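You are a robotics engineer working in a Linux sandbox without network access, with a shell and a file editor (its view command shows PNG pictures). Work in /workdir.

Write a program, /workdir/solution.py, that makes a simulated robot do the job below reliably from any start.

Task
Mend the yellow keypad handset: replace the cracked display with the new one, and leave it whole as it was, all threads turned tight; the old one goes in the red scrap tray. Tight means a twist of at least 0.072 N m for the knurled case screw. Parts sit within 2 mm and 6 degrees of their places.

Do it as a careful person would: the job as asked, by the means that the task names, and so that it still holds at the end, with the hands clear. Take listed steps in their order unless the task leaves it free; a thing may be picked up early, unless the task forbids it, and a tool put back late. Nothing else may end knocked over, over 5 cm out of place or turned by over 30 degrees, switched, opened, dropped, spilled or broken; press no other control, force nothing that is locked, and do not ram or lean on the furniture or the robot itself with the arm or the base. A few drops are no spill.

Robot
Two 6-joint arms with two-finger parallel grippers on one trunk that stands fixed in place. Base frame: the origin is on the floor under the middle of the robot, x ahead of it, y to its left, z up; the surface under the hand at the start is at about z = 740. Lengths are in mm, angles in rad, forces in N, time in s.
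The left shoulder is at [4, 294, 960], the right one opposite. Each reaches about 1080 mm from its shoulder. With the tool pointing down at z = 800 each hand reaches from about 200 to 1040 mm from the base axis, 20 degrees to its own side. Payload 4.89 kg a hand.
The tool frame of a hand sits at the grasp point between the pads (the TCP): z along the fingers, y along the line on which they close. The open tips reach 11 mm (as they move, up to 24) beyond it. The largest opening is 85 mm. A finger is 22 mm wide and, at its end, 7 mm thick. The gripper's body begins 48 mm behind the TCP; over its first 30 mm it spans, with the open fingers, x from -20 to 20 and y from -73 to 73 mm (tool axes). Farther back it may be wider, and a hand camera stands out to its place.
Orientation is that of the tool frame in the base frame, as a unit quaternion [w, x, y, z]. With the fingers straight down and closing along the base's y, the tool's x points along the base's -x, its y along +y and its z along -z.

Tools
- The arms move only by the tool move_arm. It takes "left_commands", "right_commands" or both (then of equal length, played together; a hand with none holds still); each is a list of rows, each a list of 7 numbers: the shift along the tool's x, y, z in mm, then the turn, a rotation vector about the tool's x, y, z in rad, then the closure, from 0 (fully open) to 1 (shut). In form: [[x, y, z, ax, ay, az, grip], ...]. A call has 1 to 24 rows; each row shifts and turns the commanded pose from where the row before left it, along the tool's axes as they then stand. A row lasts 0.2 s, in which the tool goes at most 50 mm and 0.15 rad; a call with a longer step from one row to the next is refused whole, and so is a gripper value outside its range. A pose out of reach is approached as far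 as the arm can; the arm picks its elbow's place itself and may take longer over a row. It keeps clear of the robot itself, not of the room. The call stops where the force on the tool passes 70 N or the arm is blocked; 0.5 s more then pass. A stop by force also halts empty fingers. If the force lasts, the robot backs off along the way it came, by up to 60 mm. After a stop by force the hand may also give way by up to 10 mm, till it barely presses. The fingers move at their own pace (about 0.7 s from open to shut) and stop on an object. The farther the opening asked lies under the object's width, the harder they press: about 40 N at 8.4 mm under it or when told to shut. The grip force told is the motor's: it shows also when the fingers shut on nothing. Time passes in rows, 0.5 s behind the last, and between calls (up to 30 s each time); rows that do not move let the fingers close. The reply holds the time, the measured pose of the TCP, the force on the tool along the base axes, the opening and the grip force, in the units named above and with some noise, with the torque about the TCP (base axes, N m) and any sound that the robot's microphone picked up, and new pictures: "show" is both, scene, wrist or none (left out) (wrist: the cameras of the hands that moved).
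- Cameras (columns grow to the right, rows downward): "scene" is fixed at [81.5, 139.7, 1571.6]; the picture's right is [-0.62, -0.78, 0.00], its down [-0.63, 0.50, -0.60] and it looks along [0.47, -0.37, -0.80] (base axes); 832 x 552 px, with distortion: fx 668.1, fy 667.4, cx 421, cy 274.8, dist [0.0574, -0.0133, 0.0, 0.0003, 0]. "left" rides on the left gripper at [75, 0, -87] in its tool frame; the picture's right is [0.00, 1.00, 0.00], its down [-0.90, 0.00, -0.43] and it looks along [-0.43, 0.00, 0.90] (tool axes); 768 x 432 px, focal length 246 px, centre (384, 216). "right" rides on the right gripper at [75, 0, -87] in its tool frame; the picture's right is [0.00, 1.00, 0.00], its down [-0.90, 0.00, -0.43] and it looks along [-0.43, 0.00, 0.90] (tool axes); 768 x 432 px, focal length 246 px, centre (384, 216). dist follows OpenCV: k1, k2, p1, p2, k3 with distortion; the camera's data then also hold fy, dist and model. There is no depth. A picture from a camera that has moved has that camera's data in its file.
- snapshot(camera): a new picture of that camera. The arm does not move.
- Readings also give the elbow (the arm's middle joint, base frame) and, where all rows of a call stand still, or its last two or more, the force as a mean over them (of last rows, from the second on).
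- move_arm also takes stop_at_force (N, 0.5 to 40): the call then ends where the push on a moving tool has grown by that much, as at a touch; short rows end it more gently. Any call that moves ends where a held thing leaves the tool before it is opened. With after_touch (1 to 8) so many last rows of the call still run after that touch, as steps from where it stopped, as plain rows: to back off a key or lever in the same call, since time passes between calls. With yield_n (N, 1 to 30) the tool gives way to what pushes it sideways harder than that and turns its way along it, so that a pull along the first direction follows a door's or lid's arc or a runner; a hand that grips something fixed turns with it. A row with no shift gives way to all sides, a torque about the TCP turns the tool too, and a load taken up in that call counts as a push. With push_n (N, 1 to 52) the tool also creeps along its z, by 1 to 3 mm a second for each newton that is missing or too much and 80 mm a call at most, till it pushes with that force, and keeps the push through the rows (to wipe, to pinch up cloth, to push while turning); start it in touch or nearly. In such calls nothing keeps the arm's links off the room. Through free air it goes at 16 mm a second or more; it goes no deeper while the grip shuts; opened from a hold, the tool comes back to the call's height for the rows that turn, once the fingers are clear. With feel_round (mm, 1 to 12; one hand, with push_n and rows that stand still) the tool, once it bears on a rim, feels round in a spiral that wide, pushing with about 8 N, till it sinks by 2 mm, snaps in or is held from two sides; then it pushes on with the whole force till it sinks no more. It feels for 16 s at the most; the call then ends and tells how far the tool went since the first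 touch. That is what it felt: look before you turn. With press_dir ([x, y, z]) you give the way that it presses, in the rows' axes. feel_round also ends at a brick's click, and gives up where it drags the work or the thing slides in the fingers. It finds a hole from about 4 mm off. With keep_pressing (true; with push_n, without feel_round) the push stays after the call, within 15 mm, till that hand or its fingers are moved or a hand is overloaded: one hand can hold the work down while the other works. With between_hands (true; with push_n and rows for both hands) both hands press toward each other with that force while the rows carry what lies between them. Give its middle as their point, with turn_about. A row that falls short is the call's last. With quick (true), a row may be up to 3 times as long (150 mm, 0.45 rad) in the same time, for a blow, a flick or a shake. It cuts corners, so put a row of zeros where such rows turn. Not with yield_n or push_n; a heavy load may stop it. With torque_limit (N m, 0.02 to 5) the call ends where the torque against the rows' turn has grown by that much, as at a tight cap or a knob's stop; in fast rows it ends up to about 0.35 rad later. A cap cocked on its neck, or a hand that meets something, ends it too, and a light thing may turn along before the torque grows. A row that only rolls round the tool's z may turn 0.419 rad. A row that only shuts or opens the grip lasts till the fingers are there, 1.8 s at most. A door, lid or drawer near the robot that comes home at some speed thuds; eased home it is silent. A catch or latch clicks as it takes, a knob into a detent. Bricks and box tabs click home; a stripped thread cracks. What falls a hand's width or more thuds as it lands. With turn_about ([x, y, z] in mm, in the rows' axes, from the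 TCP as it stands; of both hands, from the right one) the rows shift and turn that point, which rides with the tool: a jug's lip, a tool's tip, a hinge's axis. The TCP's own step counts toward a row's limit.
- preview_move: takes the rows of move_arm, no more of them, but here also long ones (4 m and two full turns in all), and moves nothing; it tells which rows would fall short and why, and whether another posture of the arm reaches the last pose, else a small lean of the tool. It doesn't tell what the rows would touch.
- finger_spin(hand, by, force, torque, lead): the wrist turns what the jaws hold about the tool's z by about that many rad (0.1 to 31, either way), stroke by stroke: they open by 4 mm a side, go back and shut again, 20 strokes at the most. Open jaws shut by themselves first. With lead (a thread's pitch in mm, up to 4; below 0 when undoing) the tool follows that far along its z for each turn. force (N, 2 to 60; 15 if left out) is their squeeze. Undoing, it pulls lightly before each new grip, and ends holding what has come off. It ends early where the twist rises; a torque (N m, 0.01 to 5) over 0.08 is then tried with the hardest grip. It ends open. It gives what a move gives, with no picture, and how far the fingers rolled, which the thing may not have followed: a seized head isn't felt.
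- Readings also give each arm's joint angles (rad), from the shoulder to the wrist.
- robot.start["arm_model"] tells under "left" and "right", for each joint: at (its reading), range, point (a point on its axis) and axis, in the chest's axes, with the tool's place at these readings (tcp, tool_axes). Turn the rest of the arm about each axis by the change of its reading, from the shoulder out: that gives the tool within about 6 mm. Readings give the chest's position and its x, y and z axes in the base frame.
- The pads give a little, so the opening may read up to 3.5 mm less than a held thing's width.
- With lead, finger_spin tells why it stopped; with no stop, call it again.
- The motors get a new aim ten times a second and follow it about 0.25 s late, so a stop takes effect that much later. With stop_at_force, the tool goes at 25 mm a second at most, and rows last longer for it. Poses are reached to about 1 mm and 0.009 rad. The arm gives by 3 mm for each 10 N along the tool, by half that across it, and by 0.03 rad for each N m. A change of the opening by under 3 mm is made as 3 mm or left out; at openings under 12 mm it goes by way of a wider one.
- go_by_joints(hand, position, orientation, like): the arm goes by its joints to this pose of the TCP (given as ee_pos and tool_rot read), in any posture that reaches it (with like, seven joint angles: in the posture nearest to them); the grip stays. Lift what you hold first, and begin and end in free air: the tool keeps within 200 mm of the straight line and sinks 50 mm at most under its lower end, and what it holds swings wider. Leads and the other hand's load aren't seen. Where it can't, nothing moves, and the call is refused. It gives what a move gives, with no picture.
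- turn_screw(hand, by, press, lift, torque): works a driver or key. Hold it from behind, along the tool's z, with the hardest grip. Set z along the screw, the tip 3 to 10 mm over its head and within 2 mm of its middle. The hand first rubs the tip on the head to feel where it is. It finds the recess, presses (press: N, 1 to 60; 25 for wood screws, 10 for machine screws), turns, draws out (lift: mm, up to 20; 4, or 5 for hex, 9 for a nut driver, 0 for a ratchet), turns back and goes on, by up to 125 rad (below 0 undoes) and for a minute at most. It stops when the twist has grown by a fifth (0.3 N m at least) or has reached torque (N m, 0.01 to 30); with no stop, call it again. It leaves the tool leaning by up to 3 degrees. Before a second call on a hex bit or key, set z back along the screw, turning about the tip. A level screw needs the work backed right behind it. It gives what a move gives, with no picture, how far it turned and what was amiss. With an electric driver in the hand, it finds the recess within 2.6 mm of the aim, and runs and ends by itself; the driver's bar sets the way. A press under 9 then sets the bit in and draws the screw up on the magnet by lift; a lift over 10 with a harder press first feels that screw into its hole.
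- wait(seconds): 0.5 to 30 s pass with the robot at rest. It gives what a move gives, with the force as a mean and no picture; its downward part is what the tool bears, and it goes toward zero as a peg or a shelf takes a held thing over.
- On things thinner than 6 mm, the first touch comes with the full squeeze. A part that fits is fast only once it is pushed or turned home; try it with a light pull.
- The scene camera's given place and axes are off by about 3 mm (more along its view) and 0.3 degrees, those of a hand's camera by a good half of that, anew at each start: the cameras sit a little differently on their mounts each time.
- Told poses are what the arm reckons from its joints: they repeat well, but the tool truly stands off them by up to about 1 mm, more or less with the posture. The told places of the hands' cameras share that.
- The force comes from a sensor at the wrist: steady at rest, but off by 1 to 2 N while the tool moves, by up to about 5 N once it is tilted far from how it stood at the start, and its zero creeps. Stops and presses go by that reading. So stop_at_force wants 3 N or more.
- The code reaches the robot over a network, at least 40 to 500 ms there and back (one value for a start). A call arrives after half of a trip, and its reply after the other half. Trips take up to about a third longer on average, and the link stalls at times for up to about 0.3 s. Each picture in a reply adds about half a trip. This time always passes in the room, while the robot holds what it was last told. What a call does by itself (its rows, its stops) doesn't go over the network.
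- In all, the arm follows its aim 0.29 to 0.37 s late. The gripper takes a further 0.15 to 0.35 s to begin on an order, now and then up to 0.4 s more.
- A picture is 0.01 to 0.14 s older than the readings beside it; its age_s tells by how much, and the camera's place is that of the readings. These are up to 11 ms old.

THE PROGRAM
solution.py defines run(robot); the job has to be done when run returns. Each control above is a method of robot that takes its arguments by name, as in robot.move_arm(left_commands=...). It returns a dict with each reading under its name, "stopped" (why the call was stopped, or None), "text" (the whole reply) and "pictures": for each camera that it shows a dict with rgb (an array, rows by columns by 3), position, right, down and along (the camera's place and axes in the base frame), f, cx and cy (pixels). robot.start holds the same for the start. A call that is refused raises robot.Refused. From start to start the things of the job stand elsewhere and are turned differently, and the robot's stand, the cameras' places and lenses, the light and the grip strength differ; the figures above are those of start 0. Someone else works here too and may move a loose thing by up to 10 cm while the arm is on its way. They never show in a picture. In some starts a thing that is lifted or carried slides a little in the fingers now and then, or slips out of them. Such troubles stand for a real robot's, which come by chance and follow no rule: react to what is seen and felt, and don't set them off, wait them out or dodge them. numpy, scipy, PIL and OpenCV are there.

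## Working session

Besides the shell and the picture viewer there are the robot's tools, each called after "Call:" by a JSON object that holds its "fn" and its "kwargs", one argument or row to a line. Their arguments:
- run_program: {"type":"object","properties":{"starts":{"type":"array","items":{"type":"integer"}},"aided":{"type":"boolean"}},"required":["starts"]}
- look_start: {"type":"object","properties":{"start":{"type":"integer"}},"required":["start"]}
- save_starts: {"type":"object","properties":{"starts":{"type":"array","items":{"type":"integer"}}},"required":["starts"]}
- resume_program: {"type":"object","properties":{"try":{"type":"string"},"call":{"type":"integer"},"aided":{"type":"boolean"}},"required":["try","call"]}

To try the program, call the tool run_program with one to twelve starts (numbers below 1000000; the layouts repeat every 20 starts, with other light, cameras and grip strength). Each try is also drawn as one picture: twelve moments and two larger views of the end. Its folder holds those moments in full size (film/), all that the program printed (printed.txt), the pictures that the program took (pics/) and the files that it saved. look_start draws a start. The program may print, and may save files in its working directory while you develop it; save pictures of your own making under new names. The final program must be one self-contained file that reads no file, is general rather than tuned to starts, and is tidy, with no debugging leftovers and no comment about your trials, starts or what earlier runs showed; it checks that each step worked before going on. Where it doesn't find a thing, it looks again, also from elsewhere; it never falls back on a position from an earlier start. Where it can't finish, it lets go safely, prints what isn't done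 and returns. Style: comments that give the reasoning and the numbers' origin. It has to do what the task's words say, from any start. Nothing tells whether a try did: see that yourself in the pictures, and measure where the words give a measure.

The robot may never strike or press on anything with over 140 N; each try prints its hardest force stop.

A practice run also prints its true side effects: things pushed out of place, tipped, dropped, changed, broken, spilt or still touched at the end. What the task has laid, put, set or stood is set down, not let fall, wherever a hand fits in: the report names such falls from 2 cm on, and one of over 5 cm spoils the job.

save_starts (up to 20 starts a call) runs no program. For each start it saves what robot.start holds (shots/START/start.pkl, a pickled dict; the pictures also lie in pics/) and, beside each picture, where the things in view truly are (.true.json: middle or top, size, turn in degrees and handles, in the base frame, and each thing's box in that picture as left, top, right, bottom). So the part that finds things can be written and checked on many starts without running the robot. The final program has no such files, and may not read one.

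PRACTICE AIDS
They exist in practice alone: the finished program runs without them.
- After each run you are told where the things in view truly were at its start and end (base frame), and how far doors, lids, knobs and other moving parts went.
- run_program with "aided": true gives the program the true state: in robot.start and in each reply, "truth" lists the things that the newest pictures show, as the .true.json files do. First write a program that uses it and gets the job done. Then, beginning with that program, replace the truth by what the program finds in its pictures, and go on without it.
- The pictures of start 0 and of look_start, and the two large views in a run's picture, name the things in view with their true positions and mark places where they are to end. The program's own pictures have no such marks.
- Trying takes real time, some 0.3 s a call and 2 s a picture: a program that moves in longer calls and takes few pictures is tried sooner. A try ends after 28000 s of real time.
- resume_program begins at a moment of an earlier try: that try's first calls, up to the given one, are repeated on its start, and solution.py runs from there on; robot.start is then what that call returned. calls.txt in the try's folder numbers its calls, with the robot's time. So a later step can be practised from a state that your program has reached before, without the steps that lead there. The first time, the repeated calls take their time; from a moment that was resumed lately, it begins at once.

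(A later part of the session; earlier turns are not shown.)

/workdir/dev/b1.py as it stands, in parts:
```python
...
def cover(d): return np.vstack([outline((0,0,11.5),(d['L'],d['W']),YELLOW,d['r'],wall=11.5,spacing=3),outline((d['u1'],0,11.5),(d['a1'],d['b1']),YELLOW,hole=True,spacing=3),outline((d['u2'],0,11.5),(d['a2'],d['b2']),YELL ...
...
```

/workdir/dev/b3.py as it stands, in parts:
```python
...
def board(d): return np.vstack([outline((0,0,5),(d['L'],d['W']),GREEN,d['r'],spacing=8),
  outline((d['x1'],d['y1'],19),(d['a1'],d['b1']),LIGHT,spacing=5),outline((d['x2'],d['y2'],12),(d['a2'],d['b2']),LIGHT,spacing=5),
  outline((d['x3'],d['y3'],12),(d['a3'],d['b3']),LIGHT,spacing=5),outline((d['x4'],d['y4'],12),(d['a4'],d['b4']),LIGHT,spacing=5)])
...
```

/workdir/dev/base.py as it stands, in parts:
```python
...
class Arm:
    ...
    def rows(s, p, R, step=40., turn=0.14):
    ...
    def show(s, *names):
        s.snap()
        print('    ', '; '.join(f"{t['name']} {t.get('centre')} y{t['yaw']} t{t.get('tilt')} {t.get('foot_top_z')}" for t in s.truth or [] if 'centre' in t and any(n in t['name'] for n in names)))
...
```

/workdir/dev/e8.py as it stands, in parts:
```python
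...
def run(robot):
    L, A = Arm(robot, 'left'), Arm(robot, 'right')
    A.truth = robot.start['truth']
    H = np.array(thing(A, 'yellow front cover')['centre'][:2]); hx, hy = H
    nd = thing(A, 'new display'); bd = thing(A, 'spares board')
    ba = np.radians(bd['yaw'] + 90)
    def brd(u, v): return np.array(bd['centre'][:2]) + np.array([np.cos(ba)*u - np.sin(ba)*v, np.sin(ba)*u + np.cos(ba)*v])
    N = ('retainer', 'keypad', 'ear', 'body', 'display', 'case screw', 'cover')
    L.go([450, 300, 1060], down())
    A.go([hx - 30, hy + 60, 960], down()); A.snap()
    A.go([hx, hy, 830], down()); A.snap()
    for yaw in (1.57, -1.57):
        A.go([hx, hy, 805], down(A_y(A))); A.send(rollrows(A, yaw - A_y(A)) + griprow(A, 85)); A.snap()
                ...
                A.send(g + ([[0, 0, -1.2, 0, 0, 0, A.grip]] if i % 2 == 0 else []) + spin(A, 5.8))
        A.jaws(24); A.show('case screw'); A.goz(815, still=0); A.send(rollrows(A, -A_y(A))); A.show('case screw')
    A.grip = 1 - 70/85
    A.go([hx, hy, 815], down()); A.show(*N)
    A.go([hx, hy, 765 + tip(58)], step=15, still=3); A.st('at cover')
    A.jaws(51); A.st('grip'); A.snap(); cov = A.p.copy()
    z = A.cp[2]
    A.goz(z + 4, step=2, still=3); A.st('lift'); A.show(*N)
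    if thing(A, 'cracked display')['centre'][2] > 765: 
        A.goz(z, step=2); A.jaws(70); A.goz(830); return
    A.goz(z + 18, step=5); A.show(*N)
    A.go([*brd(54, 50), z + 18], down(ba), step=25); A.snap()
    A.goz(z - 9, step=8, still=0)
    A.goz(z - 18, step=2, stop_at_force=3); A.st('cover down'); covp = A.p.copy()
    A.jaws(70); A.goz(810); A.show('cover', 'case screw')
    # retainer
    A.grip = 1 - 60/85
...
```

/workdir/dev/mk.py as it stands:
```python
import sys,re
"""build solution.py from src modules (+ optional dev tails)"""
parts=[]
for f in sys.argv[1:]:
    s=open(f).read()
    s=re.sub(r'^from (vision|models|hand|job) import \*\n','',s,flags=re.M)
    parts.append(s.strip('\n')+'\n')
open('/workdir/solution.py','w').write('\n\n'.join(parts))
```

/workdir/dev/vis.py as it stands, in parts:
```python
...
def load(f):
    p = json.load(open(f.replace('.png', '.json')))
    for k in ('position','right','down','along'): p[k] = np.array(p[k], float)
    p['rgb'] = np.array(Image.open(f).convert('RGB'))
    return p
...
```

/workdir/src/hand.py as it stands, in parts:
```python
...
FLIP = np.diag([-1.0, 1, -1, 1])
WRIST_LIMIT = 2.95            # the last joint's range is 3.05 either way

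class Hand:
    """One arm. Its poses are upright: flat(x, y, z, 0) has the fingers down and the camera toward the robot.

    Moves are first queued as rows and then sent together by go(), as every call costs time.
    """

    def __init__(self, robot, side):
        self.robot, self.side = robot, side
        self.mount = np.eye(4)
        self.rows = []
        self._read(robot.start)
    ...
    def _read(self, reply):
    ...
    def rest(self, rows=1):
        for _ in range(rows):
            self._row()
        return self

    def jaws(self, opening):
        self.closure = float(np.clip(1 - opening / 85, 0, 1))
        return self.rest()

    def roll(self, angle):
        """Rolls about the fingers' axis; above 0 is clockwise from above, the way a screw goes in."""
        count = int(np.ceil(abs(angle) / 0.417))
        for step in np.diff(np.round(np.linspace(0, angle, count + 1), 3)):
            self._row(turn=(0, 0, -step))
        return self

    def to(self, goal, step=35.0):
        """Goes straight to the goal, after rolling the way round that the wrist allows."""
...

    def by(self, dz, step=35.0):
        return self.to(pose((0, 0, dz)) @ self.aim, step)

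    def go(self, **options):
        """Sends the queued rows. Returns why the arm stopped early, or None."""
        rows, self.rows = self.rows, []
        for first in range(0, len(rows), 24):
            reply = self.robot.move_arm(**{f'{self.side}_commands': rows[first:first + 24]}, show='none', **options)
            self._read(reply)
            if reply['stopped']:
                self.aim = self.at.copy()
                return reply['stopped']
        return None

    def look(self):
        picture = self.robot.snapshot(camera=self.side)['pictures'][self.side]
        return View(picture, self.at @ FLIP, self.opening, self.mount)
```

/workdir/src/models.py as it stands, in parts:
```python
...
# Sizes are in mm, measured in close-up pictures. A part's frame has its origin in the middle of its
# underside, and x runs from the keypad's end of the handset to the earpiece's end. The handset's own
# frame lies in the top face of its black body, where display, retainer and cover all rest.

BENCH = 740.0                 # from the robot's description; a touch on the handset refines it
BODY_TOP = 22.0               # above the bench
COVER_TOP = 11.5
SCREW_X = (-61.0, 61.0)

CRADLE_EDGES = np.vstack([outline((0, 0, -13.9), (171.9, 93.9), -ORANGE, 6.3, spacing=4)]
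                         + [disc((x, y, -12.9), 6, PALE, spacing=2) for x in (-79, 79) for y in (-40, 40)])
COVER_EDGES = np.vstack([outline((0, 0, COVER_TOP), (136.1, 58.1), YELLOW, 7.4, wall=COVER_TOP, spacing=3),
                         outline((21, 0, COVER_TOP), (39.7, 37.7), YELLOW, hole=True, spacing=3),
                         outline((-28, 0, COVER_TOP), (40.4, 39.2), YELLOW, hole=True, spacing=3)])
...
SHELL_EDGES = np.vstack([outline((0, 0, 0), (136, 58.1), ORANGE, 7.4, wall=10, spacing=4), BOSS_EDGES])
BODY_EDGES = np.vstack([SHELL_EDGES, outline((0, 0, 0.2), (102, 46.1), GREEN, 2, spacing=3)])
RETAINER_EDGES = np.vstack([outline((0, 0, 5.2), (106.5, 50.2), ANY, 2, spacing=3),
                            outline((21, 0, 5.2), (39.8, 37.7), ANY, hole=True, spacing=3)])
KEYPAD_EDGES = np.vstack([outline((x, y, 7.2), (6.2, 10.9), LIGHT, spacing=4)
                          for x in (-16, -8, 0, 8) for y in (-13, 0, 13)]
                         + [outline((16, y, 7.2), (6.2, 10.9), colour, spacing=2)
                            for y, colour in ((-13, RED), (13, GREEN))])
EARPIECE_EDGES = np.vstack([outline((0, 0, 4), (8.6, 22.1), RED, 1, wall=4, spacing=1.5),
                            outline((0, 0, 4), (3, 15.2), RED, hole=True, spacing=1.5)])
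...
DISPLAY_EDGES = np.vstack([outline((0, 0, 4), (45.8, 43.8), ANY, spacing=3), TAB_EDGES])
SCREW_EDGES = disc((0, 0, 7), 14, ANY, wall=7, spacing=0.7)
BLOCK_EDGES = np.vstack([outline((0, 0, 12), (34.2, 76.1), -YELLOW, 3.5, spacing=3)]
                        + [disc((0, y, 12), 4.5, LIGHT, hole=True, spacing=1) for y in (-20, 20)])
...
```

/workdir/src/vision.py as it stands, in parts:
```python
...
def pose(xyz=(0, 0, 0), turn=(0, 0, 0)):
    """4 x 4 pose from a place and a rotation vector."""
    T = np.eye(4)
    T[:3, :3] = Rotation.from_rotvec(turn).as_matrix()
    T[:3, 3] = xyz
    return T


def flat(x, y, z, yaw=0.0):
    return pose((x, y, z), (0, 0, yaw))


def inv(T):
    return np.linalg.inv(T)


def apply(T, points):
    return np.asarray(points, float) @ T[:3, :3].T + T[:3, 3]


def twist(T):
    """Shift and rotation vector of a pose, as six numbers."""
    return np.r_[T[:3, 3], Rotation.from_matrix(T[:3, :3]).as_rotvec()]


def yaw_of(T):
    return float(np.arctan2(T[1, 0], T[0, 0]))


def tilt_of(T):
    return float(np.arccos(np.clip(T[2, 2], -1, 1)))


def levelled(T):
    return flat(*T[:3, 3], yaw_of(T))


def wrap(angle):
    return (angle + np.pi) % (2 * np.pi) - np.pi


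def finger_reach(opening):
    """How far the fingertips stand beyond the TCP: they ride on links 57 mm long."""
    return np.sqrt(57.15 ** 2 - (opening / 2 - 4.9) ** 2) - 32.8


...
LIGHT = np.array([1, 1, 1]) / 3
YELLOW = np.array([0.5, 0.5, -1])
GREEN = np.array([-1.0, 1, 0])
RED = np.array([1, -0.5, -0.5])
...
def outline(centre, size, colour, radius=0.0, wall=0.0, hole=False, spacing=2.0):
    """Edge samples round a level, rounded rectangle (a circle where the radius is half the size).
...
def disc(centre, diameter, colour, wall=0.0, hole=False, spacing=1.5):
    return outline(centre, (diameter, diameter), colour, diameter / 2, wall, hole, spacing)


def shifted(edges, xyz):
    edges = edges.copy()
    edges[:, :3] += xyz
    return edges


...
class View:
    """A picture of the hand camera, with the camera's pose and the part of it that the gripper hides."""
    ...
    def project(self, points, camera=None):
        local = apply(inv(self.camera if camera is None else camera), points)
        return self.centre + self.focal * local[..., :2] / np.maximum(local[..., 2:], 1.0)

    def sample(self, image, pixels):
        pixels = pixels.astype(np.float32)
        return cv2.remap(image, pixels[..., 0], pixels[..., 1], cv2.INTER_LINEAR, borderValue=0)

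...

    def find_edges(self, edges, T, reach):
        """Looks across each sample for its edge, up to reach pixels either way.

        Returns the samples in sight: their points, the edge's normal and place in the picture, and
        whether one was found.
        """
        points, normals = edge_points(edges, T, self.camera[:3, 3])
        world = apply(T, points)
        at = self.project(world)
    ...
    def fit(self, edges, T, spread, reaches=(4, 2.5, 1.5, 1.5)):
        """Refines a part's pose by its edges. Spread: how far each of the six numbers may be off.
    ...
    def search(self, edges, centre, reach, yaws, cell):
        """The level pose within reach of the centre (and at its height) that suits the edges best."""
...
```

```bash
cd /workdir; python - <<'E'
s=open('src/models.py').read()
s=s[:s.index('BLOCK_EDGES')]+'''BLOCK_EDGES = np.vstack([outline((0, 0, 12), (33.6, 75.8), -YELLOW, 3.5, spacing=3)]
                        + [disc((0, y, 12), 4.8, LIGHT, hole=True, spacing=1) for y in (-20, 20)])
TRAY_EDGES = outline((0, 0, 22), (109.5, 129.7), RED, 10, wall=18, spacing=5)
BOARD_EDGES = np.vstack([outline((0, 0, 5), (290, 200), GREEN, 9, spacing=8),
                         outline((55, 50, 19), (112, 30), LIGHT, spacing=5),
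                         outline((73, -50, 16), (94, 32), LIGHT, spacing=5),
                         outline((-100, 50, 12), (28, 28), LIGHT, spacing=5),
                         outline((-30, -50, 12), (8, 18), LIGHT, spacing=5)])
'''
open('src/models.py','w').write(s)

s=open('src/vision.py').read()
s=s.replace('''    def find_edges(self, edges, T, reach):''','''    def hide(self, edges, T):
        """Leaves out of account what a thing covers, so that its edges aren't taken for another's."""
        feet = edges[:, :3] * (1, 1, 0)
        pixels = self.project(apply(T, np.vstack([edges[:, :3], feet])))
        hull = cv2.convexHull(np.round(pixels).astype(np.int32))
        cv2.fillConvexPoly(self.free, hull, 0)
        cv2.polylines(self.free, [hull], True, 0, 5)

    def in_sight(self, edges, T):
        """The share of the samples that the picture would show."""
        return self.sample(self.free, self.project(apply(T, edges[:, :3]))[None]).mean()

    def find_edges(self, edges, T, reach):''')
s=s.replace('''def wrap(angle):''','''def raised(T, dz):
    return pose((0, 0, dz)) @ T


def at_height(T, z):
    return raised(T, z - T[2, 3])


def apart(A, B):
    """The distance between two poses, seen from above."""
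    return float(np.linalg.norm(A[:2, 3] - B[:2, 3]))


def wrap(angle):''')
open('src/vision.py','w').write(s)

s=open('src/hand.py').read()
s=s[:s.index('    def by(self')]+'''    def by(self, dz, step=35.0):
        return self.to(raised(self.aim, dz), step)

    def align(self, goal):
        """Goes to a goal close by. The arm ignores turns under 0.009 rad, so it swings wider and back."""
        return self.to(goal @ flat(0, 0, 0, 0.022)).to(goal)

    def go(self, **options):
        """Sends the queued rows. Returns whether a guarded move ended at a touch."""
        rows, self.rows = self.rows, []
        for first in range(0, len(rows), 24):
            reply = self.robot.move_arm(**{f'{self.side}_commands': rows[first:first + 24]}, show='none', **options)
            self._read(reply)
            why = reply['stopped']
            if why and 'stop_at_force' in options and 'as was asked' in why:
                self.aim = at_height(self.aim, self.at[2, 3])
                return True
            if why:
                self.aim = self.at.copy()
                raise Mishap(why)
        return False

    def arrive(self):
        """Ends a move in free air, and learns from it how the arm's landings lie off their aims."""
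        turned = any(np.linalg.norm(row[3:6]) > 0.015 for row in self.rows)
        self.rest().go()
        miss = twist(inv(self.aim) @ self.at)
        if np.linalg.norm(miss[:3]) > 5:
            self.aim = self.at.copy()
            raise Mishap('the arm fell short of its goal')
        # Each landing scatters by 0.25 mm on its own, so only a part of the miss is taken over.
        self.aim = self.aim @ pose(0.3 * miss[:3], 0.3 * turned * miss[3:])

    def lower(self, depth, step=1.5):
        """Goes down by the depth or till it touches; slowly, as a stop takes 0.3 s to act."""
        return self.by(-depth, step).go(stop_at_force=3.5)

    def press(self, depth=1.2):
        """Leans on what it touches; the arm gives like a spring of 3.3 N a millimetre."""
        self.to(at_height(self.aim, self.at[2, 3] - depth)).rest(2).go()

    def mean_torque(self, count):
        """One reading of the twist about the vertical scatters by 0.009 N m, so several are taken."""
        readings = [self.torque]
        for _ in range(count - 1):
            self.rest().go()
            readings.append(self.torque)
        return float(np.mean(readings))

    def look(self):
        picture = self.robot.snapshot(camera=self.side)['pictures'][self.side]
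        return View(picture, self.at @ FLIP, self.opening, self.mount)
'''
s=s.replace('''

class Hand:''','''

class Mishap(Exception):
    """A move went wrong, for instance because a part slipped out. The step can be tried again."""


class Hand:''')
open('src/hand.py','w').write(s)
E
cat > src/job.py <<'E'
from vision import *
from models import *
from hand import *

# --------------------------------------------------------------------------- the job

TIGHT = 0.086                 # N m: the 0.072 asked for, plus three times the scatter of its measurement
LOOK = 50.0                   # TCP above the handset's body: the fingertips pass 7 mm over the screw heads
CARRY = 17.0                  # a carried part's underside above the body: clear of all, yet a fall stays under 5 cm
STROKE_GAP = 22.0             # opening in which the fingers turn freely round a screw head

# How far a pose may be off its guess (mm along x, y, z and rad about them).
LEVEL = (2, 2, 0.15, 0.001, 0.001, 0.03)
SEATED = (1, 1, 1, 0.015, 0.015, 0.015)
LOOSE = (3, 3, 6, 0.08, 0.08, 0.05)
IN_PADS = (2, 0.15, 0.8, 0.004, 0.02, 0.004)


class Unfinished(Exception):
    """The job cannot go on; the message says why."""


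class Thing:
    """Something that is known by its edges; `at` is the pose in which it was last seen."""

    def __init__(self, name, edges, period=2 * np.pi):
        self.name, self.edges = name, edges
        self.period = period          # the turn after which it looks the same
        self.at = None
        self.twin = None              # another thing that looks like it


class Part(Thing):
    """A thing that is carried, always by its two long sides."""

    def __init__(self, name, edges, width, seat, tips, grip_x=0.0, hover=4.0, period=2 * np.pi):
        super().__init__(name, edges, period)
        self.width = width
        self.seat = flat(*seat)       # its place in the handset's frame
        self.hover = hover            # from this height on it may meet something on its way into the seat
        self.grip = flat(grip_x, 0, tips + finger_reach(width))
        self.held = None              # its pose in the hand's frame, while it is held


class Job:
    def __init__(self, robot):
        self.robot = robot
        self.hand = Hand(robot, 'right')
        self.handset = Thing('handset', np.vstack([COVER_EDGES, CRADLE_EDGES, shifted(KEYPAD_EDGES, (-28, 0, 5))]))
        self.board = Thing('spares board', BOARD_EDGES)
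        self.block = Thing('screw block', BLOCK_EDGES, np.pi)
        self.tray = Thing('scrap tray', TRAY_EDGES, np.pi)
        # The fingertips stay above the ribs, 1.3 to 1.5 mm high, that hold the parts in their places.
        self.cover = Part('cover', COVER_EDGES, 58, (0, 0, 0), 3.0, hover=13.0)
        self.retainer = Part('retainer', RETAINER_EDGES, 50, (0, 0, 0), 1.6, grip_x=-5.0, hover=7.0)
        self.keypad = Part('keypad', KEYPAD_EDGES, 42, (-28, 0, 5), 2.0)
        self.earpiece = Part('earpiece', EARPIECE_EDGES, 22, (47, 0, 5), 1.8, period=np.pi)
        self.old = Part('cracked display', DISPLAY_EDGES, 44, (20, 0, 0), 1.7)
        self.new = Part('new display', DISPLAY_EDGES, 44, (20, 0, 0), 1.9)
        self.screws = [Part(f'{end} screw', SCREW_EDGES, 14, (x, 0, COVER_TOP), 1.4, period=0)
                       for end, x in zip(('lower', 'upper'), SCREW_X)]
        for one, other in ((self.old, self.new), self.screws):
            one.twin, other.twin = other, one
        self.bench = BENCH
        self.carried = None

    # ----------------------------------------------------------------------- finding things

    def above(self, T, height=LOOK):
        return at_height(levelled(T), self.bench + BODY_TOP + height)

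    def sight(self, view, thing, guess):
        """Fits the thing near the guess: level and at the guess's height, unless it clearly lies otherwise."""
        T, share = view.fit(thing.edges, guess, LEVEL)
        if share < 0.8 and thing.period:
            loose, more = view.fit(thing.edges, T, LOOSE)
            if more > share + 0.12:
                return loose, more
        return T, share

    def recognise(self, view, thing, reach, near=None):
        """Looks for the thing within reach of its last place, and notes where it is."""
        if thing.twin and thing.twin.at is not None:
            view.hide(thing.edges, thing.twin.at)
        near = thing.at if near is None else near
        T, share = self.sight(view, thing, near)
        if share < 0.7:
            size = np.hypot(*thing.edges[:, :2].T).max()
            cell = np.clip(min(reach / 30, size / 8), 1, 3)
            count = int(np.ceil(thing.period * size / (2 * cell)))
            yaws = yaw_of(near) + thing.period * (np.arange(count) / count - 0.5) if count else [0.0]
            # A part that has fallen or been moved may lie on the bench, the board or a stand.
            heights = [near[2, 3]] + [self.bench + dz for dz in (2, 11) if isinstance(thing, Part)]
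            for z in heights:
                guess, _ = view.search(thing.edges, np.r_[near[:2, 3], z], reach, yaws, cell)
                other, more = self.sight(view, thing, guess)
                if more > share + 0.1:
                    T, share = other, more
        if share < 0.5:
            return False
        thing.at = T
        return True

    def hunt(self, thing):
        """Looks for a thing that is not at its place from three sides, then from higher up if the hand is empty."""
        x, y = thing.at[:2, 3]
        for height, reach in [(LOOK, 130)] if self.carried else [(100, 130), (220, 260)]:
            for yaw in (0, np.pi / 2, -np.pi / 2):
                self.hand.to(self.above(flat(x, y, 0, yaw), height)).arrive()
                if self.recognise(self.look(), thing, reach):
                    return
        raise Unfinished(f'the {thing.name} is not to be found')

    def look(self):
        view = self.hand.look()
        if self.carried:
            view.hide(self.carried.edges, self.hand.at @ self.carried.held)
        return view

    def locate(self, thing):
        """Ends with the hand over the thing and its pose measured from there, where errors matter least."""
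        for _ in range(4):
            before = thing.at
            self.hand.to(self.above(self.hand.aim, max(LOOK, self.hand.aim[2, 3] - self.bench - BODY_TOP)))
            self.hand.to(self.above(before)).arrive()
            view = self.look()
            if not self.recognise(view, thing, 40):
                self.hunt(thing)
            elif apart(before, thing.at) < 8 and abs(wrap(yaw_of(before) - yaw_of(thing.at))) < 0.2:
                return view
        raise Unfinished(f'the {thing.name} is seen at another place each time')

    def survey(self):
        """Finds the fixtures from high above the right hand's side of the bench."""
        Hand(self.robot, 'left').to(flat(450, 300, 1060)).arrive()
        wanted = {self.handset: BODY_TOP, self.board: 0, self.block: 0, self.tray: 0}
        for x, y, yaw in ((560, -230, 0), (480, -350, 0), (560, -80, 0), (600, -250, np.pi / 2)):
            self.hand.jaws(85).to(flat(x, y, BENCH + 300, yaw), 45).arrive()
            view = self.look()
            wanted = {thing: z for thing, z in wanted.items()
                      if not self.recognise(view, thing, 300, flat(x + 60, y, BENCH + z))}
            if not wanted:
                return
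        raise Unfinished('not found: ' + ', '.join(thing.name for thing in wanted))

    def gauge(self):
        """Finds the camera's true place on the hand and the handset's true height."""
        hand, handset = self.hand, self.handset
        views = [self.locate(handset)]
        for yaw in (np.pi / 2, -np.pi / 2):
            hand.to(self.above(handset.at @ flat(0, 0, 0, yaw))).arrive()
            views.append(self.look())
        edges = np.vstack([COVER_EDGES, CRADLE_EDGES])
        hand.mount, T, share = calibrate(views, edges, levelled(handset.at), 2.0)
        if share < 0.5:
            raise Unfinished('the views of the handset do not agree')
        # Pictures from above cannot tell a high camera from a low bench; a touch on a screw head can.
        top = self.feel_height(T @ self.screws[0].seat @ flat(0, 0, SCREW_HEAD))
        self.bench = top - SCREW_HEAD - COVER_TOP - BODY_TOP
        hand.mount, T, _ = calibrate(views, edges, at_height(levelled(T), self.bench + BODY_TOP), 0.01)
        handset.at, handset.edges = levelled(T), COVER_EDGES
        for thing in (self.board, self.block, self.tray):
            thing.at = at_height(levelled(thing.at), self.bench)
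        for part in (self.cover, self.retainer, self.keypad, self.earpiece, self.old, *self.screws):
            part.at = handset.at @ part.seat

    def feel_height(self, spot):
        """Touches the spot with shut fingers and returns its height."""
        hand, reach = self.hand, finger_reach(0)
        hand.jaws(0).to(self.above(spot)).to(raised(levelled(spot), reach + 5)).arrive()
        if not hand.lower(11):
            raise Unfinished('the fingers feel nothing where a screw head should be')
        hand.press()
        height = hand.at[2, 3] - reach
        hand.to(self.above(hand.aim))
        return height

    def refresh(self, view, thing):
        """Follows a small shift of a fixture. False if the picture shows that it is not at its place."""
        if view.in_sight(thing.edges, thing.at) < 0.3:
            return True
        T, share = view.fit(thing.edges, thing.at, LEVEL)
        if share > 0.4:
            thing.at = at_height(levelled(T), thing.at[2, 3])
        return share > 0.4

    # ----------------------------------------------------------------------- carrying parts

    def holds(self, part):
        """The pads give, so the opening reads up to 3.5 mm under the width; empty fingers close further."""
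        return abs(self.hand.opening - part.width + 1) < 3

    def pick(self, part):
        hand = self.hand
        hand.jaws(part.width + 11)
        self.locate(part)
        goal = part.at @ part.grip
        hand.align(at_height(goal, hand.aim[2, 3])).to(raised(goal, 8)).go()
        if hand.lower(8, 2.7):
            raise Mishap(f'the fingers met something beside the {part.name}')
        # 8.4 mm under the width gives the full grip.
        hand.jaws(part.width - 8.5).go()
        if not self.holds(part):
            raise Mishap(f'the fingers missed the {part.name}')
        self.carried, part.held = part, inv(part.grip)
        hand.by(6, 3)

    def in_hand(self, view, part):
        """Measures how the part lies in the fingers: it can slide and pitch, but the pads fix the rest."""
        if not self.holds(part):
            raise Mishap(f'the {part.name} slipped out')
        now = self.hand.at @ part.held
        T, share = view.fit(part.edges, now, IN_PADS)
        if share < 0.7:
            for dx in (-8, -4, 0, 4, 8):
                for pitch in (-0.16, -0.08, 0, 0.08, 0.16):
                    other, more = view.fit(part.edges, now @ pose((dx, 0, 0), (0, pitch, 0)), IN_PADS)
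                    if more > share + 0.1:
                        T, share = other, more
        if share > 0.3:
            x, y, z, _, pitch, yaw = twist(inv(self.hand.at) @ T)
            # A pitch under 0.012 rad is within the scatter of the fit.
            part.held = pose((x, y, z), (0, pitch if abs(pitch) > 0.012 else 0, yaw))

    def bring(self, part, base, spot):
        """Carries the part over a spot on a fixture and measures both. Returns the hand's goal there."""
        hand = self.hand
        hand.to(at_height(hand.aim @ part.held, self.bench + BODY_TOP + CARRY) @ inv(part.held), 12)
        for _ in range(4):
            before = base.at
            hand.to(self.above(before @ spot, CARRY) @ inv(part.held), 25).arrive()
            view = hand.look()
            self.in_hand(view, part)
            view.hide(part.edges, hand.at @ part.held)
            if not (self.refresh(view, base) or self.recognise(view, base, 130)):
                self.hunt(base)
            if apart(before, base.at) < 5:
                return base.at @ spot @ inv(part.held)
        raise Unfinished(f'the {base.name} is seen at another place each time')

    def put(self, part, base, spot):
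        hand = self.hand
        for _ in range(4):
            goal = self.bring(part, base, spot)
            hand.align(at_height(goal, hand.aim[2, 3])).to(raised(goal, part.hover), 12).go()
            hand.lower(part.hover + 3)
            hand.press()
            # Higher than this it rests on a rib.
            if hand.at[2, 3] - goal[2, 3] < (1.0 if base is self.handset else 2.5):
                break
        self.let_go()

    def let_go(self):
        """Opens the fingers and queues the way up. The part is then to be looked for under them."""
        hand, part = self.hand, self.carried
        if part:
            part.at, self.carried = levelled(hand.at @ part.held), None
            hand.jaws(part.width + 11)
        hand.to(at_height(hand.aim, max(hand.aim[2, 3], self.bench + BODY_TOP + LOOK)), 15)

    def sits(self, part, base, spot):
        """Looks whether the part lies at its spot: flat in its seat, or well on its stand."""
        part.at = base.at @ spot if apart(part.at, base.at @ spot) < 3 else part.at
        view = self.locate(part)
        if base is not self.handset:
            return apart(part.at, base.at @ spot) < 12 and tilt_of(part.at) < 0.1
        T, _ = view.fit(part.edges, part.at, SEATED)
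        view.hide(part.edges, T)
        self.refresh(view, base)
        off = twist(inv(base.at @ spot) @ T)
        return np.hypot(*off[:2]) < 1.2 and off[2] < 1.2 and tilt_of(T) < 0.03 and abs(off[5]) < 0.03

    def move(self, part, base, spot):
        """Takes the part from where it is to the spot, and again if it slips or does not sit right."""
        for _ in range(5):
            try:
                self.pick(part)
                self.put(part, base, spot)
            except Mishap as mishap:
                print(f'{part.name}: {mishap}')
                self.let_go()
                continue
            if self.sits(part, base, spot):
                return
            print(f'{part.name}: it does not sit right yet')
        raise Unfinished(f'the {part.name} would not go to its place')

    # ----------------------------------------------------------------------- screws

    def over_hole(self, screw, tips):
        """The hand's pose with the fingertips that far above the cover at the screw's hole."""
        x, y, z = (self.handset.at @ screw.seat)[:3, 3]
        return flat(x, y, z + tips + finger_reach(screw.width), yaw_of(self.hand.aim))

    def unscrew(self, screw):
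        """Turns the screw out in strokes of nearly a full turn, and ends holding it."""
        hand = self.hand
        hand.jaws(STROKE_GAP).to(self.above(self.handset.at @ screw.seat)).arrive()
        if not self.refresh(self.look(), self.handset):
            self.locate(self.handset)
        hand.roll(WRIST_LIMIT - hand.wrist).to(self.over_hole(screw, 1.3), 5).rest(3).go()
        zero = hand.force[2]
        for stroke in range(1, 11):
            hand.jaws(0).roll(-WRIST_LIMIT - hand.wrist).go()
            if not self.holds(screw):
                raise Unfinished(f'the fingers do not find the {screw.name}')
            # The thread is 3 mm long at 0.5 mm a turn. While it holds, a pull lifts the handset's 2 N.
            if stroke >= 6:
                hand.by(4, 2).rest(3).go()
                if hand.force[2] - zero > -1.1:
                    self.carried, screw.held = screw, flat(0, 0, 2.1 - finger_reach(screw.width))
                    return
                hand.by(-4, 2)
            hand.jaws(STROKE_GAP).roll(WRIST_LIMIT - hand.wrist).go()
        raise Unfinished(f'the {screw.name} does not come out')

    def enter(self, screw, base, spot, depth):
        """Puts the held screw's tip into the hole at the spot; `depth` is how far it should go in."""
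        hand = self.hand
        hand.to(self.above(hand.aim), 6)
        for _ in range(4):
            before = base.at
            hand.to(self.above(before @ spot), 25).arrive()
            view = self.look()
            if not self.holds(screw):
                raise Mishap(f'the {screw.name} slipped out')
            if not (self.refresh(view, base) or self.recognise(view, base, 130)):
                self.hunt(base)
            if apart(before, base.at) < 5:
                break
        touching = raised(base.at @ spot, SCREW_SHANK) @ inv(screw.held)
        for dx, dy in ((0, 0), (0.5, 0), (-0.5, 0), (0, 0.5), (0, -0.5), (1, 0), (-1, 0)):
            hand.to(touching @ flat(dx, dy, 2.5), 6).go()
            hand.lower(2.5 + depth + 2)
            hand.press()
            if touching[2, 3] - hand.at[2, 3] > depth / 2:
                return
            hand.by(3)
        raise Mishap(f'the {screw.name} does not find its hole')

    def stow(self, screw, spot):
        self.unscrew(screw)
        self.enter(screw, self.block, spot, 3.9)
        self.let_go()
        screw.at = self.block.at @ spot
        self.hand.arrive()
        if not self.recognise(self.look(), screw, 10):
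            raise Unfinished(f'the {screw.name} is not in the block')

    def take_screw(self, screw):
        """Grips the screw crosswise first, which centres it between the pads in both directions."""
        hand = self.hand
        hand.jaws(STROKE_GAP)
        self.locate(screw)
        goal = levelled(screw.at) @ screw.grip
        hand.to(raised(goal, 8)).roll(np.pi / 2).go()
        if hand.lower(8, 2.7):
            raise Mishap(f'the fingers met something beside the {screw.name}')
        hand.jaws(0).jaws(STROKE_GAP).roll(-np.pi / 2).jaws(0).go()
        if not self.holds(screw):
            raise Mishap(f'the fingers missed the {screw.name}')
        self.carried, screw.held = screw, flat(0, 0, screw.at[2, 3] - hand.at[2, 3])
        hand.by(8, 4)

    def tighten(self, screw):
        """Turns the entered screw in till it is tight. Returns the twist reached."""
        hand = self.hand
        # Turning back first lets the start of the thread drop in square.
        hand.roll(-WRIST_LIMIT - hand.wrist).rest().go()
        turned, twisted, zero = 0.0, 0.0, 0.0
        while turned < 48:
            if hand.wrist > WRIST_LIMIT - 0.1:
                hand.jaws(STROKE_GAP).to(self.over_hole(screw, 2.5)).roll(-WRIST_LIMIT - hand.wrist).rest().go()
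                self.carried = None
                zero = hand.mean_torque(4 if turned > 22 else 1)
                # The fingers go down 1.2 mm, more than a stroke takes, so they never pull on the thread.
                hand.jaws(0).by(-1.2)
            # The head seats after 30 rad or more; the twist then rises by 0.11 N m a radian.
            step = max(28 - turned, 0.7) if twisted < 0.04 else max((TIGHT + 0.008 - twisted) / 0.11, 0.08)
            step = min(step, WRIST_LIMIT - hand.wrist)
            hand.roll(step).rest().go()
            turned += step
            if not self.holds(screw):
                raise Unfinished(f'the fingers lost the {screw.name}')
            twisted = hand.torque - zero
            if twisted > TIGHT - 0.015:
                twisted = hand.mean_torque(4) - zero
                if twisted >= TIGHT:
                    break
        hand.jaws(STROKE_GAP).to(self.above(hand.aim), 10)
        self.carried, screw.at = None, self.handset.at @ screw.seat
        return twisted

    def fasten(self, screw):
        self.take_screw(screw)
        self.enter(screw, self.handset, screw.seat, 2.5)
        twisted = self.tighten(screw)
        head = screw.at @ flat(0, 0, SCREW_HEAD)
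        proud = self.feel_height(head) - head[2, 3]
        print(f'{screw.name}: twist {twisted:.3f} N m, head {proud:+.1f} mm against before')
        if twisted < TIGHT or proud > 1.0:
            raise Unfinished(f'the {screw.name} is not home and tight')

    # ----------------------------------------------------------------------- the steps

    def take_out_screws(self):
        for screw, y in zip(self.screws, (-20, 20)):
            self.stow(screw, flat(0, y, 12))

    def open_case(self):
        # Cover and retainer are shells: their rims hang 10 and 4 mm below the tops of their stands.
        self.move(self.cover, self.board, flat(55, 50, 9))
        self.handset.edges = SHELL_EDGES
        self.move(self.retainer, self.board, flat(73, -50, 12))
        self.handset.edges = BODY_EDGES

    def scrap_old_display(self):
        self.move(self.old, self.tray, flat(0, 0, 4))

    def fit_new_display(self):
        self.new.at = self.board.at @ flat(-100, -60, 12)
        self.move(self.new, self.handset, self.new.seat)

    def fit_retainer(self):
        self.handset.edges = SHELL_EDGES
        self.move(self.retainer, self.handset, self.retainer.seat)
        # Keypad and earpiece have ridden on the retainer.
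        for part in (self.keypad, self.earpiece):
            part.at = self.handset.at @ part.seat
            if not self.sits(part, self.handset, part.seat):
                self.move(part, self.handset, part.seat)

    def fit_cover(self):
        self.move(self.cover, self.handset, self.cover.seat)
        self.handset.edges = COVER_EDGES

    def fasten_screws(self):
        for screw in self.screws:
            self.fasten(screw)

    def steps(self):
        return [('find the handset and the fixtures', self.survey),
                ('gauge the camera and the height', self.gauge),
                ('take out the case screws', self.take_out_screws),
                ('lift off cover and retainer', self.open_case),
                ('put the cracked display in the scrap tray', self.scrap_old_display),
                ('fit the new display', self.fit_new_display),
                ('put back retainer, keypad and earpiece', self.fit_retainer),
                ('put back the cover', self.fit_cover),
                ('turn the case screws tight', self.fasten_screws)]

    def withdraw(self):
        """Sets down whatever is still held, and takes the hand up and clear."""
        hand = self.hand
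        if self.carried and self.holds(self.carried):
            hand.go()
            hand.lower((hand.at @ self.carried.held)[2, 3] - self.bench + 3, 2.5)
        self.let_go()
        hand.to(at_height(hand.aim, max(hand.aim[2, 3], self.bench + 200))).arrive()


def run(robot):
    job = Job(robot)
    steps = job.steps()
    try:
        while steps:
            steps[0][1]()
            print('done:', steps.pop(0)[0])
    except (Unfinished, Mishap, robot.Refused) as trouble:
        print(f'stopped: {trouble}. Not done: ' + '; '.join(name for name, _ in steps))
    job.withdraw()
E
sed -i 's/^SCREW_X = (-61.0, 61.0)/SCREW_X = (-61.0, 61.0)\nSCREW_HEAD = 7.1              # height of the knurled head; a screw'"'"'s origin lies under it\nSCREW_SHANK = 6.0/' src/models.py
cat > dev/tail.py <<'E'
# ---- development logging
import pickle, time, traceback, inspect
np.set_printoptions(suppress=True, precision=2, linewidth=220)
RESUME = None
_log = open('debug.txt', 'w')
def log(*a):
    print(*a, file=_log, flush=True)
def p6(T):
    t = twist(T); return '[%.2f %.2f %.2f | %.0f %.0f %.0f]' % (*t[:3], *(t[3:] * 1000))
def who():
    return '<'.join(f.function for f in inspect.stack(0)[2:7] if f.function not in ('go', '_go', '_fit', 'wrapped', 'call', 'run', '<module>', '_run', 'arrive', '_look'))
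class Spy:
    def __init__(s, robot):
        s.robot, s.start, s.Refused, s.n = robot, robot.start, robot.Refused, (RESUME[1] if RESUME else 0)
    def move_arm(s, **k):
        r = s.robot.move_arm(**k); s.n += 1
        notes = [l for l in r['text'].split('\n') if l and not l.startswith(('left_', 'right_', 'chest', 'time_s', 'right joints', 'left joints'))]
        side = 'right' if 'right_commands' in k else 'left'
        w, x, y, z = r[side + '_tool_rot']; T = pose(r[side + '_ee_pos'], Rotation.from_quat([x, y, z, w]).as_rotvec()) @ FLIP
        log(f"#{s.n} t={r['time_s']} {who()} n={len(k[side + '_commands'])} {p6(T)} F={r.get(side + '_mean force', r[side + '_force'])} Tz={r[side + '_ft_torque'][2]} w={r[side + '_width']} ff={r[side + '_finger_force']} q7={r[side + '_joint angles'][6]} {[n[:110] for n in notes] or ''}")
        return r
    def snapshot(s, **k):
        r = s.robot.snapshot(**k); s.n += 1
        log(f"#{s.n} PIC {who()}")
        if r.get('truth'):
            log('      truth:', '; '.join(f"{t['name'][-12:]} {t['centre'][0]:.0f},{t['centre'][1]:.0f},{(t.get('foot_top_z') or [0])[0]:.0f} y{t['yaw'] + 90:.0f} t{t.get('tilt')}" for t in r['truth'] if 'centre' in t and any(n in t['name'] for n in ('display', 'cover', 'screw', 'keypad', 'earpiece', 'body', 'tray', 'spares'))))
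        return r
_names = {len(v): k for k, v in list(globals().items()) if k.endswith('_EDGES')}
_fit0 = View.fit
def _fit(s, edges, T, spread, *a, **k):
    R, q = _fit0(s, edges, T, spread, *a, **k)
    log(f"      fit {_names.get(len(edges), len(edges))} {[n for n in ('LEVEL', 'SEATED', 'LOOSE', 'IN_PADS') if globals()[n] is spread]} {p6(R)} q={q:.2f} d={p6(inv(T) @ R)}")
    return R, q
View.fit = _fit
_cal0 = calibrate
def calibrate(*a):
    m, T, q = _cal0(*a); log('      calibrate mount', p6(m), 'at', p6(T), 'q=%.2f' % q); return m, T, q
_print = print
def print(*a, **k):
    _print(*a, **k)
    if 'file' not in k: log('>>>', *a)
_steps0 = Job.steps
def _state(job):
    things = {t.name: t for t in [*vars(job).values(), *job.screws] if isinstance(t, Thing)}
    return things
def _steps(job):
    out = []
    for i, (name, f) in enumerate(_steps0(job)):
        def wrapped(f=f, i=i):
            h = job.hand
            if h.rows: h.go()
            st = dict(step=i, bench=job.bench, mount=h.mount, aim=h.aim, closure=h.closure, things={n: (t.at, t.edges) for n, t in _state(job).items()})
            pickle.dump(st, open(f'state_{job.robot.n}.pkl', 'wb')); log(f'==== step {i} at call {job.robot.n}')
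            f()
        out.append((name, wrapped))
    if RESUME:
        st = pickle.loads(STATE); h = job.hand
        job.bench, h.mount, h.aim, h.closure = st['bench'], st['mount'], st['aim'], st['closure']
        for n, t in _state(job).items(): t.at, t.edges = st['things'][n]
        out = out[st['step']:RESUME[2]]
    return out
Job.steps = _steps
_run = run
def run(robot):
    try: _run(Spy(robot))
    except Exception: log(traceback.format_exc()); raise
E
cat > dev/mkdev.py <<'E'
"""python dev/mkdev.py [run call [laststep]] [extra.py]"""
import sys,subprocess,glob,pickle
a=sys.argv[1:]; extra=[x for x in a if x.endswith('.py')]; a=[x for x in a if not x.endswith('.py')]
t=open('/workdir/dev/tail.py').read()
if a:
    f=glob.glob(f'/workdir/runs/{int(a[0]):03d}_*/**/state_{a[1]}.pkl',recursive=True)[0]
    t=t.replace('RESUME = None',f'RESUME = ({a[0]}, {a[1]}, {a[2] if len(a)>2 else None})\nSTATE = {open(f,"rb").read()!r}')
open('/tmp/tail.py','w').write(t)
subprocess.run(['python','dev/mk.py','src/vision.py','src/models.py','src/hand.py','src/job.py','/tmp/tail.py',*extra],cwd='/workdir')
E
python dev/mkdev.py; python -m pyflakes solution.py 2>/dev/null | head; cd dev; cat > t1.py <<'E'
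from data import *
from job import *
import pickle,time
np.set_printoptions(suppress=True,precision=2,linewidth=200)
for s in range(0,20):
    d=pickle.load(open(f'/workdir/shots/{s}/start.pkl','rb'))
    class R: start=d
    j=Job(R); v=View(d['pictures']['right'],j.hand.at@FLIP,85,np.eye(4)); out=[]; t=time.time()
    for th,z in {j.handset:22,j.board:0,j.block:0,j.tray:0}.items():
        ok=j.recognise(v,th,300,flat(620,-230,740+z))
        out.append(f'{th.at[0,3]:.0f},{th.at[1,3]:.0f},{th.at[2,3]:.0f} {np.degrees(yaw_of(th.at)):.0f} q{v.fit(th.edges,th.at,LEVEL)[1]:.2f}' if ok else '-')
    print(s,' | '.join(out),round(time.time()-t,1))
E
python t1.py
```

```text
0 534,-212,762 -0 q0.70 | 524,1,736 3 q0.96 | 435,-361,735 -0 q0.87 | 576,-390,743 1 q0.96 3.7
1 733,-263,762 180 q0.72 | 704,-81,740 -4 q0.93 | 634,-412,740 -0 q0.75 | 776,-442,745 -0 q0.90 3.8
2 684,-261,762 -0 q0.78 | 657,-60,740 2 q0.95 | 585,-411,740 -0 q0.76 | 727,-441,745 -1 q0.91 4.1
3 - | 593,-20,740 10 q0.87 | 534,-362,740 0 q0.52 | 676,-391,744 -0 q0.92 4.0
4 636,-211,762 0 q0.81 | 604,-3,740 -7 q0.84 | - | 679,-391,744 -0 q0.89 4.0
5 637,-210,762 -0 q0.78 | 586,-37,740 0 q0.99 | 534,-363,740 -0 q0.62 | 680,-391,745 -1 q0.83 4.0
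6 635,-309,762 -0 q0.79 | 596,-101,740 -5 q0.84 | 534,-460,740 -0 q0.81 | 679,-491,741 -0 q0.96 4.0
7 735,-262,762 0 q0.65 | 708,-49,740 5 q0.97 | 635,-412,740 -0 q0.68 | 776,-442,743 -1 q0.79 3.9
8 - | 636,10,744 0 q0.89 | - | 728,-389,746 0 q0.90 3.9
9 635,-207,762 0 q0.72 | 591,-50,744 -4 q0.95 | - | 677,-389,746 0 q0.89 3.8
10 - | 596,-101,740 3 q0.91 | 534,-410,739 -0 q0.91 | 671,-441,743 0 q0.81 3.8
11 - | 596,-55,740 -3 q0.86 | 537,-363,740 -0 q0.93 | 676,-393,743 -1 q0.91 3.8
12 536,-209,762 0 q0.67 | 509,-34,740 -13 q0.87 | 437,-359,740 0 q0.80 | 578,-388,744 0 q0.91 3.9
13 632,-208,762 180 q0.58 | 585,-20,740 -2 q0.93 | - | 673,-387,743 -0 q0.89 3.9
14 739,-208,762 0 q0.56 | 717,-39,743 -5 q0.92 | 636,-360,740 -0 q0.59 | 781,-390,745 -2 q0.83 3.9
15 685,-209,762 0 q0.71 | 658,-32,740 12 q0.91 | 586,-359,740 -0 q0.64 | 727,-388,745 -1 q0.88 4.0
16 534,-214,762 -0 q0.82 | 518,-38,737 9 q0.97 | 434,-362,740 -0 q0.61 | 574,-391,740 -0 q0.67 3.9
17 - | 601,-34,740 12 q0.98 | 616,-224,744 1 q0.68 | 678,-393,743 1 q0.89 3.8
18 635,-210,762 0 q0.74 | 613,-19,740 9 q0.83 | - | 677,-391,745 1 q0.89 3.9
19 686,-260,762 0 q0.65 | 654,-56,740 -2 q0.85 | - | 729,-440,744 -1 q0.91 4.0
```

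```bash
cd /workdir; python - <<'E'
s=open('src/job.py').read()
s=s.replace('''        if share < 0.5:
            return False
        thing.at = T
        return True
''','''        if thing.period > np.pi:
            # The outlines are nearly symmetric, so only the finer edges tell the ends apart.
            other, more = self.sight(view, thing, T @ flat(0, 0, 0, np.pi))
            if more > share + 0.03:
                T, share = other, more
        if share < 0.5 or view.in_sight(thing.edges, T) < 0.45:
            return False
        thing.at = T
        return True
''')
s=s.replace('''        for x, y, yaw in ((560, -230, 0), (480, -350, 0), (560, -80, 0), (600, -250, np.pi / 2)):
            self.hand.jaws(85).to(flat(x, y, BENCH + 300, yaw), 45).arrive()
            view = self.look()
            wanted = {thing: z for thing, z in wanted.items()
                      if not self.recognise(view, thing, 300, flat(x + 60, y, BENCH + z))}
''','''        for x, y, yaw in ((610, -230, 0), (500, -350, 0), (560, -80, 0), (600, -250, np.pi / 2)):
            self.hand.jaws(85).to(flat(x, y, BENCH + 320, yaw), 45).arrive()
            view = self.look()
            for thing in (self.handset, self.board, self.block, self.tray):
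                if thing in wanted and self.recognise(view, thing, 300, flat(x, y, BENCH + wanted[thing])):
                    del wanted[thing]
                if thing not in wanted:
                    view.hide(thing.edges, thing.at)
''')
s=s.replace('''        views = [self.locate(handset)]
        for yaw in (np.pi / 2, -np.pi / 2):
            hand.to(self.above(handset.at @ flat(0, 0, 0, yaw))).arrive()
            views.append(self.look())
''','''        views = []
        for yaw in (np.pi / 2, -np.pi / 2, 0):
            hand.to(self.above(flat(*handset.at[:3, 3], yaw)), 45).arrive()
            views.append(self.look())
        if not self.recognise(views[-1], handset, 40):
            raise Unfinished('the handset is not recognised from close by')
''')
open('src/job.py','w').write(s)
E
python dev/mkdev.py
```

```text
(no output)
```

Call:
{"fn": "run_program", "kwargs": {
  "starts": [22],
  "aided": true
}}

```text
start 22: the program ran to its end; ended at 172 s after 66 calls; force stops 0; side effects: none; picture: runs/011_start22/film.png
truly, at the start (base frame, mm): new display middle [560.0, -123.0, 754.0], turned -88.0 degrees; display retainer middle [685.0, -260.0, 765.0], turned -90.0 degrees; keypad middle [657.0, -260.0, 771.0], turned -90.0 degrees; yellow front cover middle [685.0, -260.0, 768.0], turned -90.0 degrees; knurled case screw middle [624.0, -260.0, 774.0], turned -90.0 degrees; knurled case screw middle [746.0, -260.0, 774.0], turned -90.0 degrees; cracked display middle [705.0, -260.0, 764.0], turned -90.0 degrees; red scrap tray top [725.0, -440.0, 744.0], turned -90.0 degrees; processor shield middle [565.0, 109.0, 754.0], turned -90.0 degrees; zoom camera middle [620.0, 109.0, 754.0], turned -90.0 degrees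; vibration motor middle [565.0, 161.0, 755.0], turned -90.0 degrees; wide camera middle [620.0, 161.0, 754.0], turned -90.0 degrees; spares board middle [658.0, -59.0, 749.0], turned -88.0 degrees; lens ring middle [675.0, 161.0, 754.0], turned -90.0 degrees; charging port module middle [565.0, 213.0, 755.0], turned -90.0 degrees; sim holder middle [620.0, 213.0, 754.0], turned -90.0 degrees
truly, at the end (base frame, mm): new display middle [560.0, -123.0, 754.0], turned -88.0 degrees; display retainer middle [685.0, -260.0, 765.0], turned -90.0 degrees; keypad middle [657.0, -260.0, 771.0], turned -90.0 degrees; yellow front cover middle [685.0, -260.0, 768.0], turned -90.0 degrees; knurled case screw middle [585.0, -425.0, 753.0], turned -30.0 degrees; knurled case screw middle [586.0, -411.0, 759.0], turned -120.0 degrees; cracked display middle [705.0, -260.0, 764.0], turned -90.0 degrees; red scrap tray top [725.0, -440.0, 744.0], turned -90.0 degrees; screw block middle [585.0, -405.0, 746.0], turned -90.0 degrees; red scrap tray middle [725.0, -440.0, 751.0], turned -90.0 degrees; handset body middle [685.0, -260.0, 762.0], turned -90.0 degrees; speaker module middle [565.0, 265.0, 755.0], turned -90.0 degrees; charging port module middle [565.0, 213.0, 755.0], turned -90.0 degrees; radio shield middle [620.0, 265.0, 754.0], turned -90.0 degrees; vibration motor middle [565.0, 161.0, 755.0], turned -90.0 degrees; sim holder middle [620.0, 213.0, 754.0], turned -90.0 degrees
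done: find the handset and the fixtures
done: gauge the camera and the height
stopped: the screw block is not to be found. Not done: take out the case screws; lift off cover and retainer; put the cracked display in the scrap tray; fit the new display; put back retainer, keypad and earpiece; put back the cover; turn the case screws tight
```

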